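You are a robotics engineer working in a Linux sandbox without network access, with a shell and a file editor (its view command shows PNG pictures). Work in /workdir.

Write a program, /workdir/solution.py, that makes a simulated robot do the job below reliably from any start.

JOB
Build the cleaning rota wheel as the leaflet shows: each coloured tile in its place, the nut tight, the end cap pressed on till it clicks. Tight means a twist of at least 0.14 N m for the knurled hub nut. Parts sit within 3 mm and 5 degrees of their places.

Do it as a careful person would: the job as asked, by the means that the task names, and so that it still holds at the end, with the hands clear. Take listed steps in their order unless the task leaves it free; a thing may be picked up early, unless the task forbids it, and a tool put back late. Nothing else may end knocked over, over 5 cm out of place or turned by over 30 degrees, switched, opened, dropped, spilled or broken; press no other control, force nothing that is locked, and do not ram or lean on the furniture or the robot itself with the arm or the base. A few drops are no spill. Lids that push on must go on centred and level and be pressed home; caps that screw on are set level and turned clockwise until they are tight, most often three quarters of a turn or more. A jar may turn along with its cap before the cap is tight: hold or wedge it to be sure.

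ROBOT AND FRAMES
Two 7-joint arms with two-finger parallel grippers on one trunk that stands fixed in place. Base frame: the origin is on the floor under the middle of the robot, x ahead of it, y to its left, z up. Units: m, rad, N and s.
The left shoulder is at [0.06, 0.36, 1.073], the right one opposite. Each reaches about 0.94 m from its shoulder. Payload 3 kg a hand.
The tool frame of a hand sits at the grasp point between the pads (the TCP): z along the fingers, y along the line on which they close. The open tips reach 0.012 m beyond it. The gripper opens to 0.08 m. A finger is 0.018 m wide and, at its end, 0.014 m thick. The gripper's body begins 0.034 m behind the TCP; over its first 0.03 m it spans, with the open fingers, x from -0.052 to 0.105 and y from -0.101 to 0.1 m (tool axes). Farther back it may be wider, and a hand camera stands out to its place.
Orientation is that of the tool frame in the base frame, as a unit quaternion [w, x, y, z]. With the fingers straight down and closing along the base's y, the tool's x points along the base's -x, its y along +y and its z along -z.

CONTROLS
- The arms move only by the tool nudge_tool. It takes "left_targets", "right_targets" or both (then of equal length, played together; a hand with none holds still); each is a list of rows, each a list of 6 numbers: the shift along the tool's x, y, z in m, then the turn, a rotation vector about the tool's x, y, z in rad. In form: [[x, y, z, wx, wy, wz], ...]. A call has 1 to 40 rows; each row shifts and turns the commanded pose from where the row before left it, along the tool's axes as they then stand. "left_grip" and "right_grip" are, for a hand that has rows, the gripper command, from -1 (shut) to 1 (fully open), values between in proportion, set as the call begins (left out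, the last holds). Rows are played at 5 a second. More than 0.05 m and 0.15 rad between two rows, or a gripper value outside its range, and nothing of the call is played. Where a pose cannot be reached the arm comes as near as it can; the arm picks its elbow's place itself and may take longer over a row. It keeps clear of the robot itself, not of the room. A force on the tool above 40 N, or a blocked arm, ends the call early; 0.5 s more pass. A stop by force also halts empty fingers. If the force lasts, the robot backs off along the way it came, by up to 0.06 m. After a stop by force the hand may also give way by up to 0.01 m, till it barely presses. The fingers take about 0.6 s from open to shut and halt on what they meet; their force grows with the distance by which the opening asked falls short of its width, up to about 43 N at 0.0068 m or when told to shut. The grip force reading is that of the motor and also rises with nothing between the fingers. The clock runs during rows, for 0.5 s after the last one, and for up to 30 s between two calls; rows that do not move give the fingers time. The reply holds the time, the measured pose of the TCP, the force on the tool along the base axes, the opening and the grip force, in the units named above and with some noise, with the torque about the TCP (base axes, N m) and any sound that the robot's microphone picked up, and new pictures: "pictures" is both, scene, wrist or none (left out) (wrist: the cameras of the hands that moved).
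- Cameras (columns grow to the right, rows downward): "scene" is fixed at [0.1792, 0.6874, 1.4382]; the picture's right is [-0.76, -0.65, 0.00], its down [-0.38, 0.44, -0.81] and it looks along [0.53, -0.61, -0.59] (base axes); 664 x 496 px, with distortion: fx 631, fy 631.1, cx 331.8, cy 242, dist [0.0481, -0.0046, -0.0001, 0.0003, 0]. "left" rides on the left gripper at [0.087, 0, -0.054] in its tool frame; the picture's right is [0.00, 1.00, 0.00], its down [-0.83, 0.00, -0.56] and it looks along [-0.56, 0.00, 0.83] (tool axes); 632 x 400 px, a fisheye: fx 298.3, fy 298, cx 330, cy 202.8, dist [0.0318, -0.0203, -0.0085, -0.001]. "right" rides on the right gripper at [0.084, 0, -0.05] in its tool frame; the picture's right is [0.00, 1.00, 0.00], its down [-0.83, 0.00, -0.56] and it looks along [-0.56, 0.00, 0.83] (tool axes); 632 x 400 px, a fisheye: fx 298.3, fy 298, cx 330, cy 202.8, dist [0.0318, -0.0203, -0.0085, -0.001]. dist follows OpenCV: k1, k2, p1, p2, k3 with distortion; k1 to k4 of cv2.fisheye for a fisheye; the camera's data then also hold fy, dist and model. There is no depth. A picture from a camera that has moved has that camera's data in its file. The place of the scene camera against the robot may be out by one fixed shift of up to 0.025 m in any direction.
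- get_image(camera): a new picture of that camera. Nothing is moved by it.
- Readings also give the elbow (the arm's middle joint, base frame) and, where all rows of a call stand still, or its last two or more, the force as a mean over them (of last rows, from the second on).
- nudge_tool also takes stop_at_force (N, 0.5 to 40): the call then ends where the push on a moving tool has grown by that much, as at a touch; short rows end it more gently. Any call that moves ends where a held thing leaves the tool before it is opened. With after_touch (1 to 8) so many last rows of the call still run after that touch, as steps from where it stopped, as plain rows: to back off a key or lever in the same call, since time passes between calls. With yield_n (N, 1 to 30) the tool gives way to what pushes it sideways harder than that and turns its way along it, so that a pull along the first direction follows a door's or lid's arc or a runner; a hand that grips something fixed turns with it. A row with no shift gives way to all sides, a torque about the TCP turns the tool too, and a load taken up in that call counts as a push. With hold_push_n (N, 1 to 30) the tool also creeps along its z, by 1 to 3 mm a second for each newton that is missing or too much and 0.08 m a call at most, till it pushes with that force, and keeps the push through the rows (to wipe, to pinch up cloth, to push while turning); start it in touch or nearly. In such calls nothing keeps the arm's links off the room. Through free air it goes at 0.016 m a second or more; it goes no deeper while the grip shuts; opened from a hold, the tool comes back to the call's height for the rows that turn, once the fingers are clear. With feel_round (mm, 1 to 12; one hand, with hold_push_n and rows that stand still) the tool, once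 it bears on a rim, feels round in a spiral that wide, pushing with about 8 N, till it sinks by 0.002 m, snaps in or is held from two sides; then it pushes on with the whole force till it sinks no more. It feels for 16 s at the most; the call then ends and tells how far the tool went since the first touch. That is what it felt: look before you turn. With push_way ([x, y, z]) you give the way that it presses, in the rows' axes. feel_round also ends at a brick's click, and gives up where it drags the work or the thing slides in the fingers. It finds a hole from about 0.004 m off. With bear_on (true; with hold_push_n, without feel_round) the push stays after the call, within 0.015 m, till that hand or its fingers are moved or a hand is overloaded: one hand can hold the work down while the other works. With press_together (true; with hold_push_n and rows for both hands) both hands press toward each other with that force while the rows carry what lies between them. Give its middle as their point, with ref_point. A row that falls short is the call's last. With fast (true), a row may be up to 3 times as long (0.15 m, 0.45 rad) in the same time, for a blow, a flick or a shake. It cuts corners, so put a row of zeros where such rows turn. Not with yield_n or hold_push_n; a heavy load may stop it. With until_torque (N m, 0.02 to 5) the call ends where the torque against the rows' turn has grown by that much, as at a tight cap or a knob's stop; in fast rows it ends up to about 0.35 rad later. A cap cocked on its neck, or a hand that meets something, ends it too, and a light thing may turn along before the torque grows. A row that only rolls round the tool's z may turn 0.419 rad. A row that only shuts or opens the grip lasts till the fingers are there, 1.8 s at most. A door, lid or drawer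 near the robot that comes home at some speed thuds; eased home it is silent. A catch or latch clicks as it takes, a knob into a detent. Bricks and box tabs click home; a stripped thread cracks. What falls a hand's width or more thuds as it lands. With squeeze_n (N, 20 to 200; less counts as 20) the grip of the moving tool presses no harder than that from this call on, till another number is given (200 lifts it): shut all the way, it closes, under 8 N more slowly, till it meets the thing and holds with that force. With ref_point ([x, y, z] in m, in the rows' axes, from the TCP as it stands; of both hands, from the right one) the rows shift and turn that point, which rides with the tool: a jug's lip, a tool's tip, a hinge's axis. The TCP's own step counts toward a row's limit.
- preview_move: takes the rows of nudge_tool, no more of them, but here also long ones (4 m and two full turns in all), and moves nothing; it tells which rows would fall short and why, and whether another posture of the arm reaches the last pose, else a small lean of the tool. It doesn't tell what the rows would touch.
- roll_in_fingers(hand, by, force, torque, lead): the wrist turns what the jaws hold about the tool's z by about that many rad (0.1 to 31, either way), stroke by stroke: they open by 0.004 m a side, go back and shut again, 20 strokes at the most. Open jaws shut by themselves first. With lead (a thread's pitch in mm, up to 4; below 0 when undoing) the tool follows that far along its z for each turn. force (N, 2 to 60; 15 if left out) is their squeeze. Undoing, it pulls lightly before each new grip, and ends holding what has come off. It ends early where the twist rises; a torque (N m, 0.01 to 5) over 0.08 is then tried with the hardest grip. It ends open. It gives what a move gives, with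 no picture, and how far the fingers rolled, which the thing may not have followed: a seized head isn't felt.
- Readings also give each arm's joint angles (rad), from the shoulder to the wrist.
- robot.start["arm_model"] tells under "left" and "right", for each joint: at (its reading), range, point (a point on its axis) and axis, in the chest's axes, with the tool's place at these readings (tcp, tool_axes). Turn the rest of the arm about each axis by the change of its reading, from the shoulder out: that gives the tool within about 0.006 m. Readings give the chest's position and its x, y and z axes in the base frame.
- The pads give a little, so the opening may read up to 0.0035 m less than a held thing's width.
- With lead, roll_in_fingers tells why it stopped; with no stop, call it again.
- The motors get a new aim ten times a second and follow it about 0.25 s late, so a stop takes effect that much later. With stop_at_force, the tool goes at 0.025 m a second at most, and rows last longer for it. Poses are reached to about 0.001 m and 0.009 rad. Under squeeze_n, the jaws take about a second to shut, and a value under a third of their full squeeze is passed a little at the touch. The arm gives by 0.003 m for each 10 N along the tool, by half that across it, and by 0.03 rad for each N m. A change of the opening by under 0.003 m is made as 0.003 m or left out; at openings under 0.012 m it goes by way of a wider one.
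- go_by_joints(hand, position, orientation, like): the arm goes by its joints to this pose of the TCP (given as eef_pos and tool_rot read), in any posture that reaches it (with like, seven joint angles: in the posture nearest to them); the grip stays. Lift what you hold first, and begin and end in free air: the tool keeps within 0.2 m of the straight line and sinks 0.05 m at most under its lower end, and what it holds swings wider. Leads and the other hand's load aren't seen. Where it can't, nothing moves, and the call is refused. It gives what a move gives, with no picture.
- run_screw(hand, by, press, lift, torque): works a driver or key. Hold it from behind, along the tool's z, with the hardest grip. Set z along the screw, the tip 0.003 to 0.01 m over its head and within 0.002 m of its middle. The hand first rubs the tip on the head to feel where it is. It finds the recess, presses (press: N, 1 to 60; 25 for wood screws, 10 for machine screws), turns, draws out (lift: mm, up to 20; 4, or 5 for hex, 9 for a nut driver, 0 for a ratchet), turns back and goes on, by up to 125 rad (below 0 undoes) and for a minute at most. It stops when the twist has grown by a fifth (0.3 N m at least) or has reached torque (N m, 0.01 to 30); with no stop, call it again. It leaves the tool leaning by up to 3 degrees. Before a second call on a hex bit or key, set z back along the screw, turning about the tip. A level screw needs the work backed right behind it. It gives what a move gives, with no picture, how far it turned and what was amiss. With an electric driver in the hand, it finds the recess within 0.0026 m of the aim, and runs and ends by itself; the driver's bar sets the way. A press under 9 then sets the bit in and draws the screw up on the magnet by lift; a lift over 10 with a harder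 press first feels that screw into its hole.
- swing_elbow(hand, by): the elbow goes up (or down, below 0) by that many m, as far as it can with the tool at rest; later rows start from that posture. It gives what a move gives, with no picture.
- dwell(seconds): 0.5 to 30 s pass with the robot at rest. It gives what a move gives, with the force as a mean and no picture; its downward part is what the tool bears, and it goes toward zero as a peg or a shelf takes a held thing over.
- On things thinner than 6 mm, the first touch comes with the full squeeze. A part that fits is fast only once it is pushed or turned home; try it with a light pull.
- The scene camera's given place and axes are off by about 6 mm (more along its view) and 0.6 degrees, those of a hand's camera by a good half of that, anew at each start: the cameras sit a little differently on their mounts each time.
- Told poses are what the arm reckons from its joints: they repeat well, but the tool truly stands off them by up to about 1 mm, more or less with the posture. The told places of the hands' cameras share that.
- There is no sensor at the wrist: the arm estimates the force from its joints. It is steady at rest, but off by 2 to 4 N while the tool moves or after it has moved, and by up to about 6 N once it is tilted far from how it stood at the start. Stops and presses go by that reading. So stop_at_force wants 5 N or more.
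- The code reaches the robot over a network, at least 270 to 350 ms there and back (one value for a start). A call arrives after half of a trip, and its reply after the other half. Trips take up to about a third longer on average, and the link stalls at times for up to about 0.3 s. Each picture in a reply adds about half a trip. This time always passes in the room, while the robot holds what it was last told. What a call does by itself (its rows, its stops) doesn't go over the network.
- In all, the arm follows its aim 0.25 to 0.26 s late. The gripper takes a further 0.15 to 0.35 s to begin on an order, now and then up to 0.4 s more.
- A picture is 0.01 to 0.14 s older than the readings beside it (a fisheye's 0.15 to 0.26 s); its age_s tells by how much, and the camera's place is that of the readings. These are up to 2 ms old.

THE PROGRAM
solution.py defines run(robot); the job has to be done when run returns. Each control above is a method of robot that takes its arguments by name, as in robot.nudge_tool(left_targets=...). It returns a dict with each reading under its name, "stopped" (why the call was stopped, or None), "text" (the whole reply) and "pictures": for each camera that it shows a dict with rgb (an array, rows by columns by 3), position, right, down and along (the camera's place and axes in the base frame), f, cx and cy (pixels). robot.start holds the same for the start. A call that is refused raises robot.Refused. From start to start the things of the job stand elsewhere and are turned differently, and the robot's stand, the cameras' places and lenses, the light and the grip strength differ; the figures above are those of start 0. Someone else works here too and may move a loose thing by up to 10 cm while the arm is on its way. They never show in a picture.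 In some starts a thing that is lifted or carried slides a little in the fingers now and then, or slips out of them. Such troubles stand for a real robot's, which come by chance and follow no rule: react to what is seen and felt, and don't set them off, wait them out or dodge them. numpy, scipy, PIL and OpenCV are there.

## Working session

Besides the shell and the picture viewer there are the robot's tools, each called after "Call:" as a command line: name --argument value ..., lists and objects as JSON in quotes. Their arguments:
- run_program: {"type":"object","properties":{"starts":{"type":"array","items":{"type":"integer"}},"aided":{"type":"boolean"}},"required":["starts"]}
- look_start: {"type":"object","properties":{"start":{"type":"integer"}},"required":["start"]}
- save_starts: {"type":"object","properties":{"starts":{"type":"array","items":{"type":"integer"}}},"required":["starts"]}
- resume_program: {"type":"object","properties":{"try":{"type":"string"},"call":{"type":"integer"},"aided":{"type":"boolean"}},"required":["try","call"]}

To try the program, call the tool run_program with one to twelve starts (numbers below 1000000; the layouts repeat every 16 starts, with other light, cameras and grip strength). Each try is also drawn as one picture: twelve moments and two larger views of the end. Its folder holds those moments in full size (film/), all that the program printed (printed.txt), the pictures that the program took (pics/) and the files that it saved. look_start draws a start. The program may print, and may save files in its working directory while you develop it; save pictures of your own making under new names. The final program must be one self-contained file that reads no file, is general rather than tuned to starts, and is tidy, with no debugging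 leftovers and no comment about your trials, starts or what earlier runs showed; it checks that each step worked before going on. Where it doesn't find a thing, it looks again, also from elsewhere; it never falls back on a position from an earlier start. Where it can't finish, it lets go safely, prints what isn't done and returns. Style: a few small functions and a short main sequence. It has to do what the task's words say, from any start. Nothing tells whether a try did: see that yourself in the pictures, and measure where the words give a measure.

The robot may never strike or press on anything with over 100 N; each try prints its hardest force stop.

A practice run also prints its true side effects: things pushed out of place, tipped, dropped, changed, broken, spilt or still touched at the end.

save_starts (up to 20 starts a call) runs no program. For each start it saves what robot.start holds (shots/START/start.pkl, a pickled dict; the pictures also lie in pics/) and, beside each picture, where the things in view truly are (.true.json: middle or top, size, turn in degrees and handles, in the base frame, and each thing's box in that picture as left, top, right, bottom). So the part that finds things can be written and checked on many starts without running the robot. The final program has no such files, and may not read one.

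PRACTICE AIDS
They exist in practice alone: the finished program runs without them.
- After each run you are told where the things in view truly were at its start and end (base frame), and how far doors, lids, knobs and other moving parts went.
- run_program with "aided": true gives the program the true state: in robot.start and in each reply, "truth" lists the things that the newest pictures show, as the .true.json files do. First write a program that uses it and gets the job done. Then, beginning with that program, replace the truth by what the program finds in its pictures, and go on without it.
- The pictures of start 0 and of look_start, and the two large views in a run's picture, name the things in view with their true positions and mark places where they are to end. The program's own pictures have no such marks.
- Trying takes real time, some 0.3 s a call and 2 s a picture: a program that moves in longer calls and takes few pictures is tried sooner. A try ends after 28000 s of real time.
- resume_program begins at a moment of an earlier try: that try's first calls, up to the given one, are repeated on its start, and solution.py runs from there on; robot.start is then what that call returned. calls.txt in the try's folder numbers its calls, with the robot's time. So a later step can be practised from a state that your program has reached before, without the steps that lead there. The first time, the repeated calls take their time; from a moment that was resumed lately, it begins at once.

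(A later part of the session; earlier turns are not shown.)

View /tmp/v1.png

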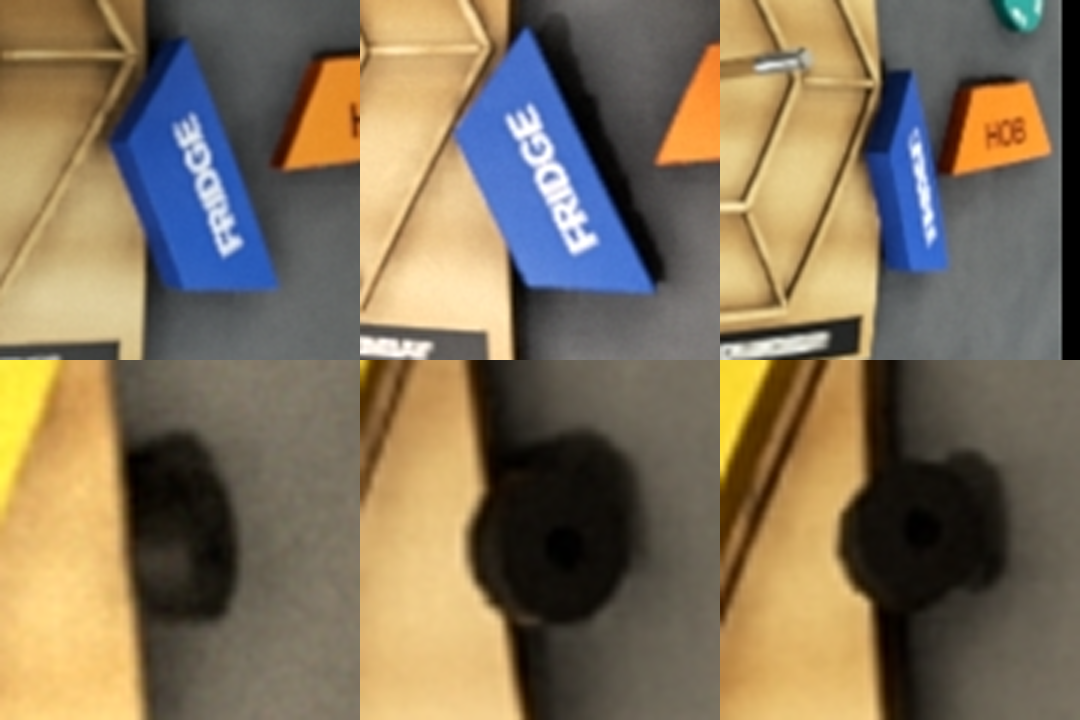

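View /tmp/v2.png

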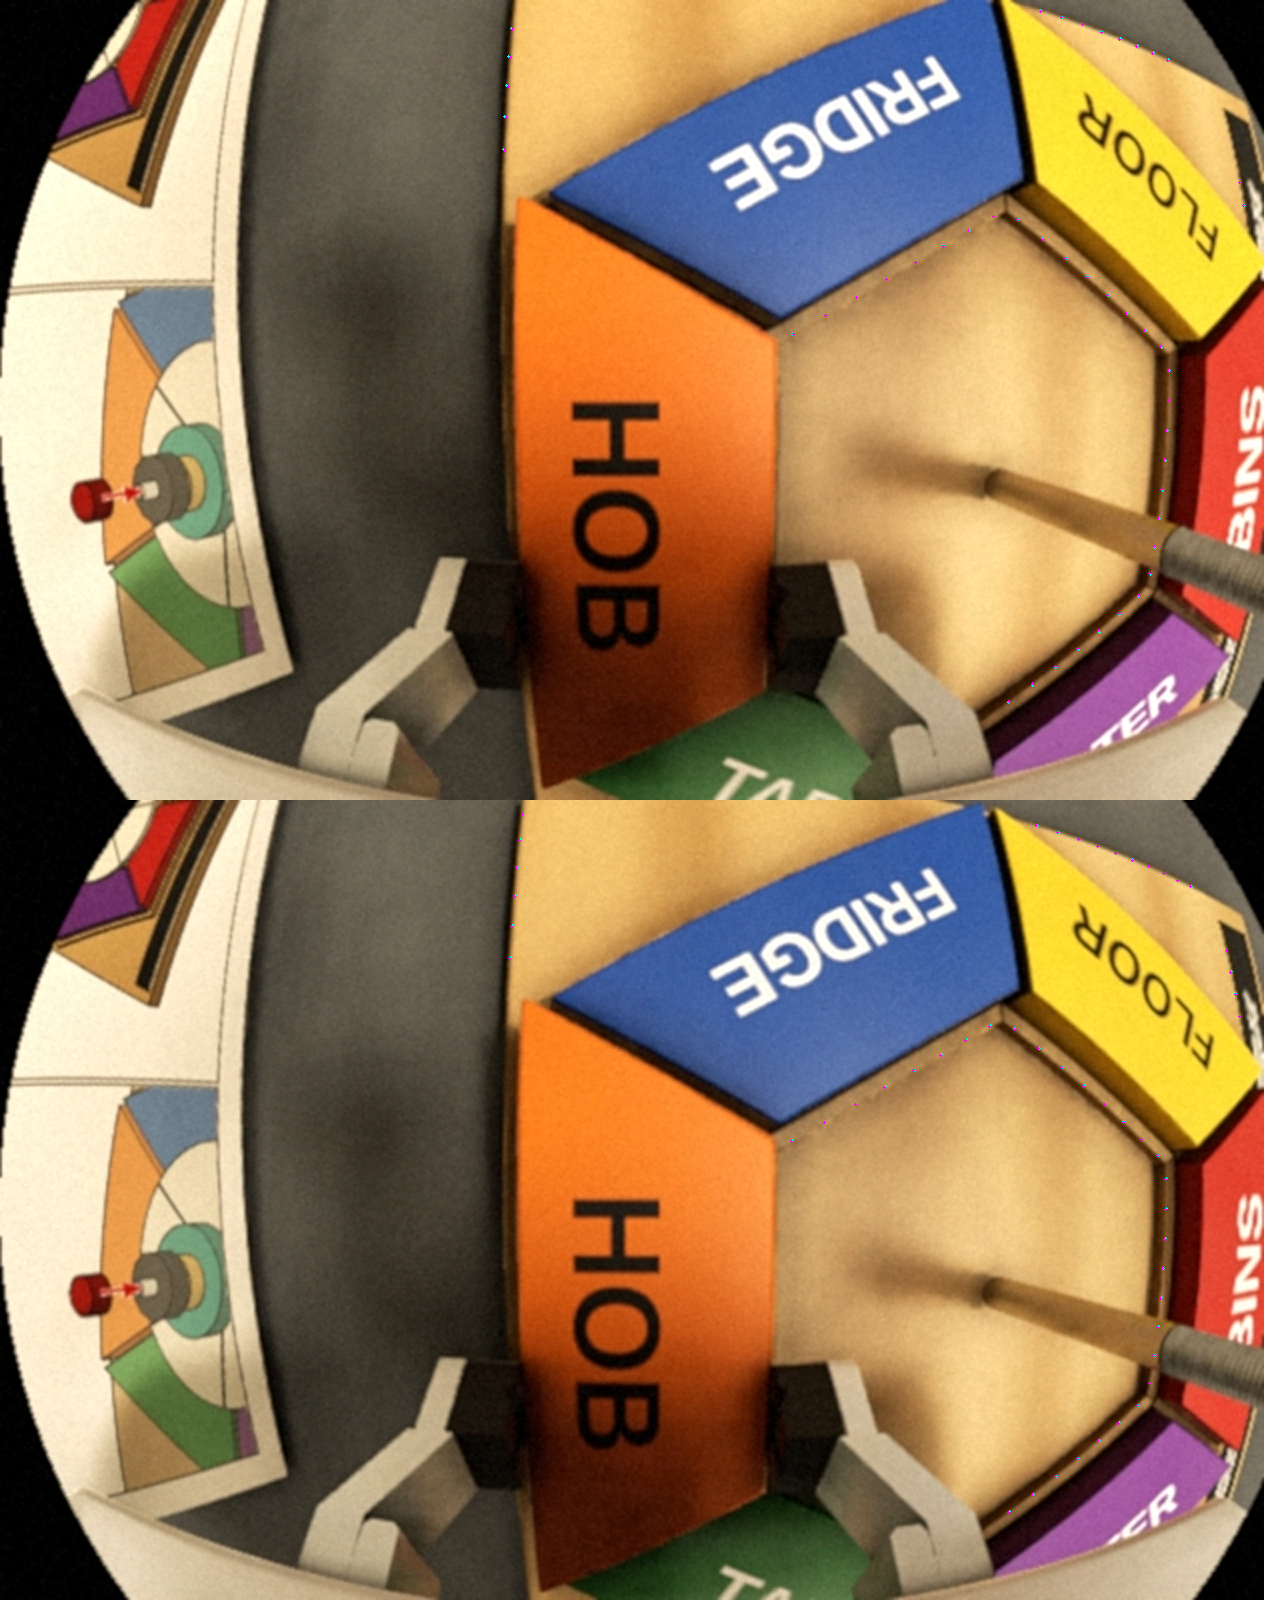

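View /tmp/v.png

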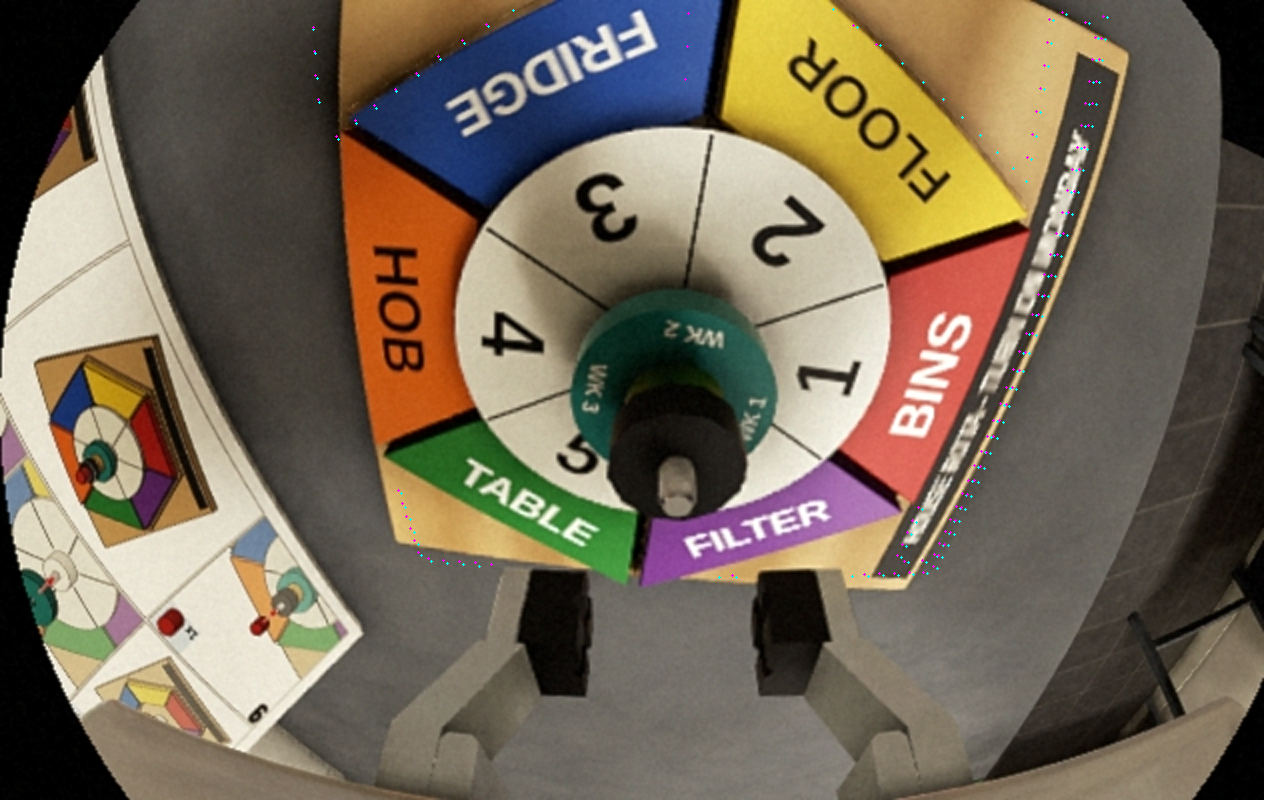

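```bash
cd /workdir; c() { cut -c1-230 | sed 's/the force on the tool changed by as much as was asked.*/FORCE/'; }; awk '/> mount orange/{f=1} /> mount spacer/{f=0} f{print}' runs/016_start7/log.txt | c | grep -E "orange|insert|base share|stop_at_force': (6|10)" | head -70; for r in runs/014* runs/016*; do echo $r; awk '/> insert/{n=0;name=""} /held \[/{n++; name=$3" "$4} /< insert/{printf "%s:%d ", name, n}' $r/log.txt; echo; done
```

```text
[166] > mount orange tile
[166] > best_plan orange tile
[172]   fit#80 orange tile share=0.96 at [ 784.74 -182.23  740.  ] h=-179.1 tilt=0.0 change [-0.02  0.32 -0.02] r[-0.01  0.01 -0.48]
[180]   fit#81 orange tile share=0.98 at [592.27 259.68 740.16] h=-29.8 tilt=0.1 change [ 0.5  -0.08  0.16] r[-0.06 -0.01  0.25]
[180] > mount orange tile
[180] > best_plan orange tile
[186]   fit#82 orange tile share=1.00 at [592.63 262.03 740.4 ] h=-29.6 tilt=0.0 change [-0.86  2.22  0.24] r[ 0.03 -0.    0.18]
[190] > insert
[191]   fit#83 orange tile share=0.93 at [805.56  55.26 785.07] h=8.6 tilt=0.5 change [ 0.56 -0.34  0.06] r[ 0.5   0.3  -0.02] held [ 3.03 -0.56 27.32]
[191]   fit#84 base share=0.95 at [723.28  44.65 740.68] h=7.7 tilt=0.3 change [0.75 0.72 0.56] r[ 0.16  0.18 -0.16]
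[192]   . nudge l 3 {'stop_at_force': 10} t=437.5 [0.8021, 0.072, 0.7851] F [0.4, 0.8, -2.0] op 0.043  
[193]   . nudge l 5 {'stop_at_force': 6} t=439.5 [0.8017, 0.0717, 0.7792] F [0.0, 0.5, -2.1] op 0.043  stopped in row 5 (left hand): FORCE
[195]   fit#85 orange tile share=0.92 at [804.85  55.49 765.73] h=7.4 tilt=0.6 change [ 0.42 -0.1   0.01] r[ 1.04  0.11 -0.08] held [ 2.8  -0.42 27.23]
[195]   fit#86 base share=0.53 at [723.02  44.56 740.09] h=7.8 tilt=0.3 change [-0.27 -0.06 -0.59] r[-0.    0.02  0.02]
[198]   . nudge l 6 {'stop_at_force': 6} t=449.8 [0.6012, 0.2757, 0.7628] F [1.1, 1.7, 1.6] op 0.043  
[203]   fit#87 base share=0.75 at [723.05  44.14 739.41] h=7.9 tilt=0.2 change [-0.3  -0.48 -1.27] r[ 0.   -0.09  0.19]
[209]   fit#103 orange tile share=1.00 at [591.66 261.46 740.06] h=-29.3 tilt=0.0 change [-0.08 -0.63  0.06] r[-0.02 -0.02 -5.28]
[216] < survey {'blue': [772.0, -24.0], 'yellow': [692.0, -32.0], 'red': [642.0, 33.0], 'purple': [673.0, 107.0], 'green': [754.0, 119.0], 'orange': [592.0, 261.0], 'spacer': [861.0, -141.0], 'wheel': [921.0, 382.0], 'disc': [852.
[216] > mount orange tile
[216] > best_plan orange tile
[221]   fit#108 orange tile share=1.00 at [592.4  261.57 740.37] h=-29.4 tilt=0.0 change [0.59 0.46 0.31] r[ 0.05 -0.01 -0.13]
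[225] > insert
[226]   fit#109 orange tile share=0.94 at [804.76  55.43 780.62] h=8.2 tilt=2.6 change [ 0.23  0.33 -1.44] r[ 2.48 -0.24  0.18] held [ 2.35 -0.23 28.18]
[226]   fit#110 base share=0.92 at [723.12  44.37 740.29] h=7.7 tilt=0.4 change [0.1  0.21 0.88] r[ 0.07  0.15 -0.22]
[227]   . nudge l 2 {'stop_at_force': 10} t=537.8 [0.8027, 0.0723, 0.7858] F [0.9, 0.8, -1.0] op 0.043  
[228]   . nudge l 1 {'stop_at_force': 10} t=538.8 [0.8025, 0.0722, 0.7845] F [0.0, 0.6, -0.9] op 0.043  
[229]   . nudge l 5 {'stop_at_force': 6} t=540.9 [0.802, 0.0717, 0.7797] F [-0.3, 0.9, -0.3] op 0.043  stopped in row 5 (left hand): FORCE
[231]   fit#111 orange tile share=0.92 at [804.62  54.89 765.21] h=7.8 tilt=0.6 change [ 0.43  0.65 -0.93] r[3.09 0.2  0.17] held [ 2.32 -0.42 27.58]
[231]   fit#112 base share=0.55 at [723.27  44.48 740.16] h=7.7 tilt=0.4 change [ 0.16  0.09 -0.12] r[-0.05 -0.02  0.01]
[234]   . nudge l 5 {'stop_at_force': 6} t=551.3 [0.6008, 0.2755, 0.7632] F [-2.1, 0.4, 2.1] op 0.043  stopped in row 5 (left hand): FORCE
[239]   fit#113 base share=0.74 at [723.01  44.13 739.6 ] h=7.9 tilt=0.3 change [-0.14 -0.22 -0.69] r[-0.01 -0.12  0.23]
[245]   fit#123 orange tile share=1.00 at [591.86 261.42 740.12] h=-29.5 tilt=0.0 change [-0.44 -3.32  0.12] r[-0.03 -0.02  2.46]
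[245] < survey {'blue': [772.0, -24.0], 'yellow': [692.0, -32.0], 'red': [642.0, 33.0], 'purple': [673.0, 107.0], 'green': [754.0, 119.0], 'orange': [592.0, 261.0], 'spacer': [861.0, -141.0], 'wheel': [921.0, 382.0], 'disc': [852.
[245] > mount orange tile
[245] > best_plan orange tile
[249]   fit#124 orange tile share=1.00 at [592.91 261.56 740.22] h=-29.7 tilt=0.0 change [0.84 0.64 0.1 ] r[ 0.04 -0.01 -0.14]
[253] > insert
[254]   fit#125 orange tile share=0.92 at [805.17  55.44 782.54] h=8.4 tilt=0.6 change [ 0.6  -0.45  0.24] r[0.48 0.09 0.32] held [ 3.09 -0.6  27.25]
[254]   fit#126 base share=0.97 at [723.22  44.42 740.4 ] h=7.7 tilt=0.4 change [0.24 0.26 0.8 ] r[ 0.02  0.12 -0.27]
[255]   . nudge l 3 {'stop_at_force': 10} t=616.2 [0.8025, 0.0713, 0.785] F [-0.8, -0.4, 0.3] op 0.043  
[256]   . nudge l 1 {'stop_at_force': 10} t=617.3 [0.8024, 0.0713, 0.7849] F [-0.6, -0.6, 0.2] op 0.043  
[257]   . nudge l 5 {'stop_at_force': 6} t=619.2 [0.8017, 0.072, 0.7765] F [-0.8, 0.8, 2.7] op 0.043  
[257] < insert <class 'numpy.ndarray'> cpu 0.1
[260]   fit#127 base share=0.80 at [723.01  44.58 740.13] h=7.7 tilt=0.4 change [-0.19  0.18 -0.27] r[-0.01 -0.03  0.08]
[260]   fit#128 orange tile share=0.91 at [804.09  56.24 753.84] h=7.6 tilt=1.0 change [-0.41  0.69  0.17] r[ 0.73  0.15 -0.1 ]
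[260] in_place orange tile True [-0.41  0.69  0.17] r[ 0.73  0.15 -0.1 ]
runs/014_start1
blue tile:1 yellow tile:1 red tile:1 purple tile:1 green tile:1 orange tile:1 spacer bush:1 room number:1 week disc:1 brass collar:1 hub nut:1 end cap:2 end cap:2 
runs/014_start2
blue tile:1 yellow tile:1 red tile:1 purple tile:1 green tile:1 orange tile:2 spacer bush:1 
runs/014_start5
blue tile:1 yellow tile:1 red tile:1 purple tile:1 green tile:1 orange tile:1 spacer bush:1 room number:1 week disc:1 brass collar:1 hub nut:1 end cap:1 
runs/016_start3
blue tile:1 yellow tile:1 red tile:1 purple tile:1 green tile:1 orange tile:1 spacer bush:1 room number:1 week disc:1 brass collar:1 hub nut:1 end cap:1 
runs/016_start6

runs/016_start7
blue tile:1 yellow tile:1 red tile:1 purple tile:1 green tile:1 orange tile:1 spacer bush:1 room number:1 week disc:1 brass collar:1 
runs/016_start8
blue tile:1 yellow tile:1 red tile:1 purple tile:1 green tile:1 orange tile:1 spacer bush:1 room number:2 week disc:1 brass collar:1 hub nut:1 end cap:1 
```

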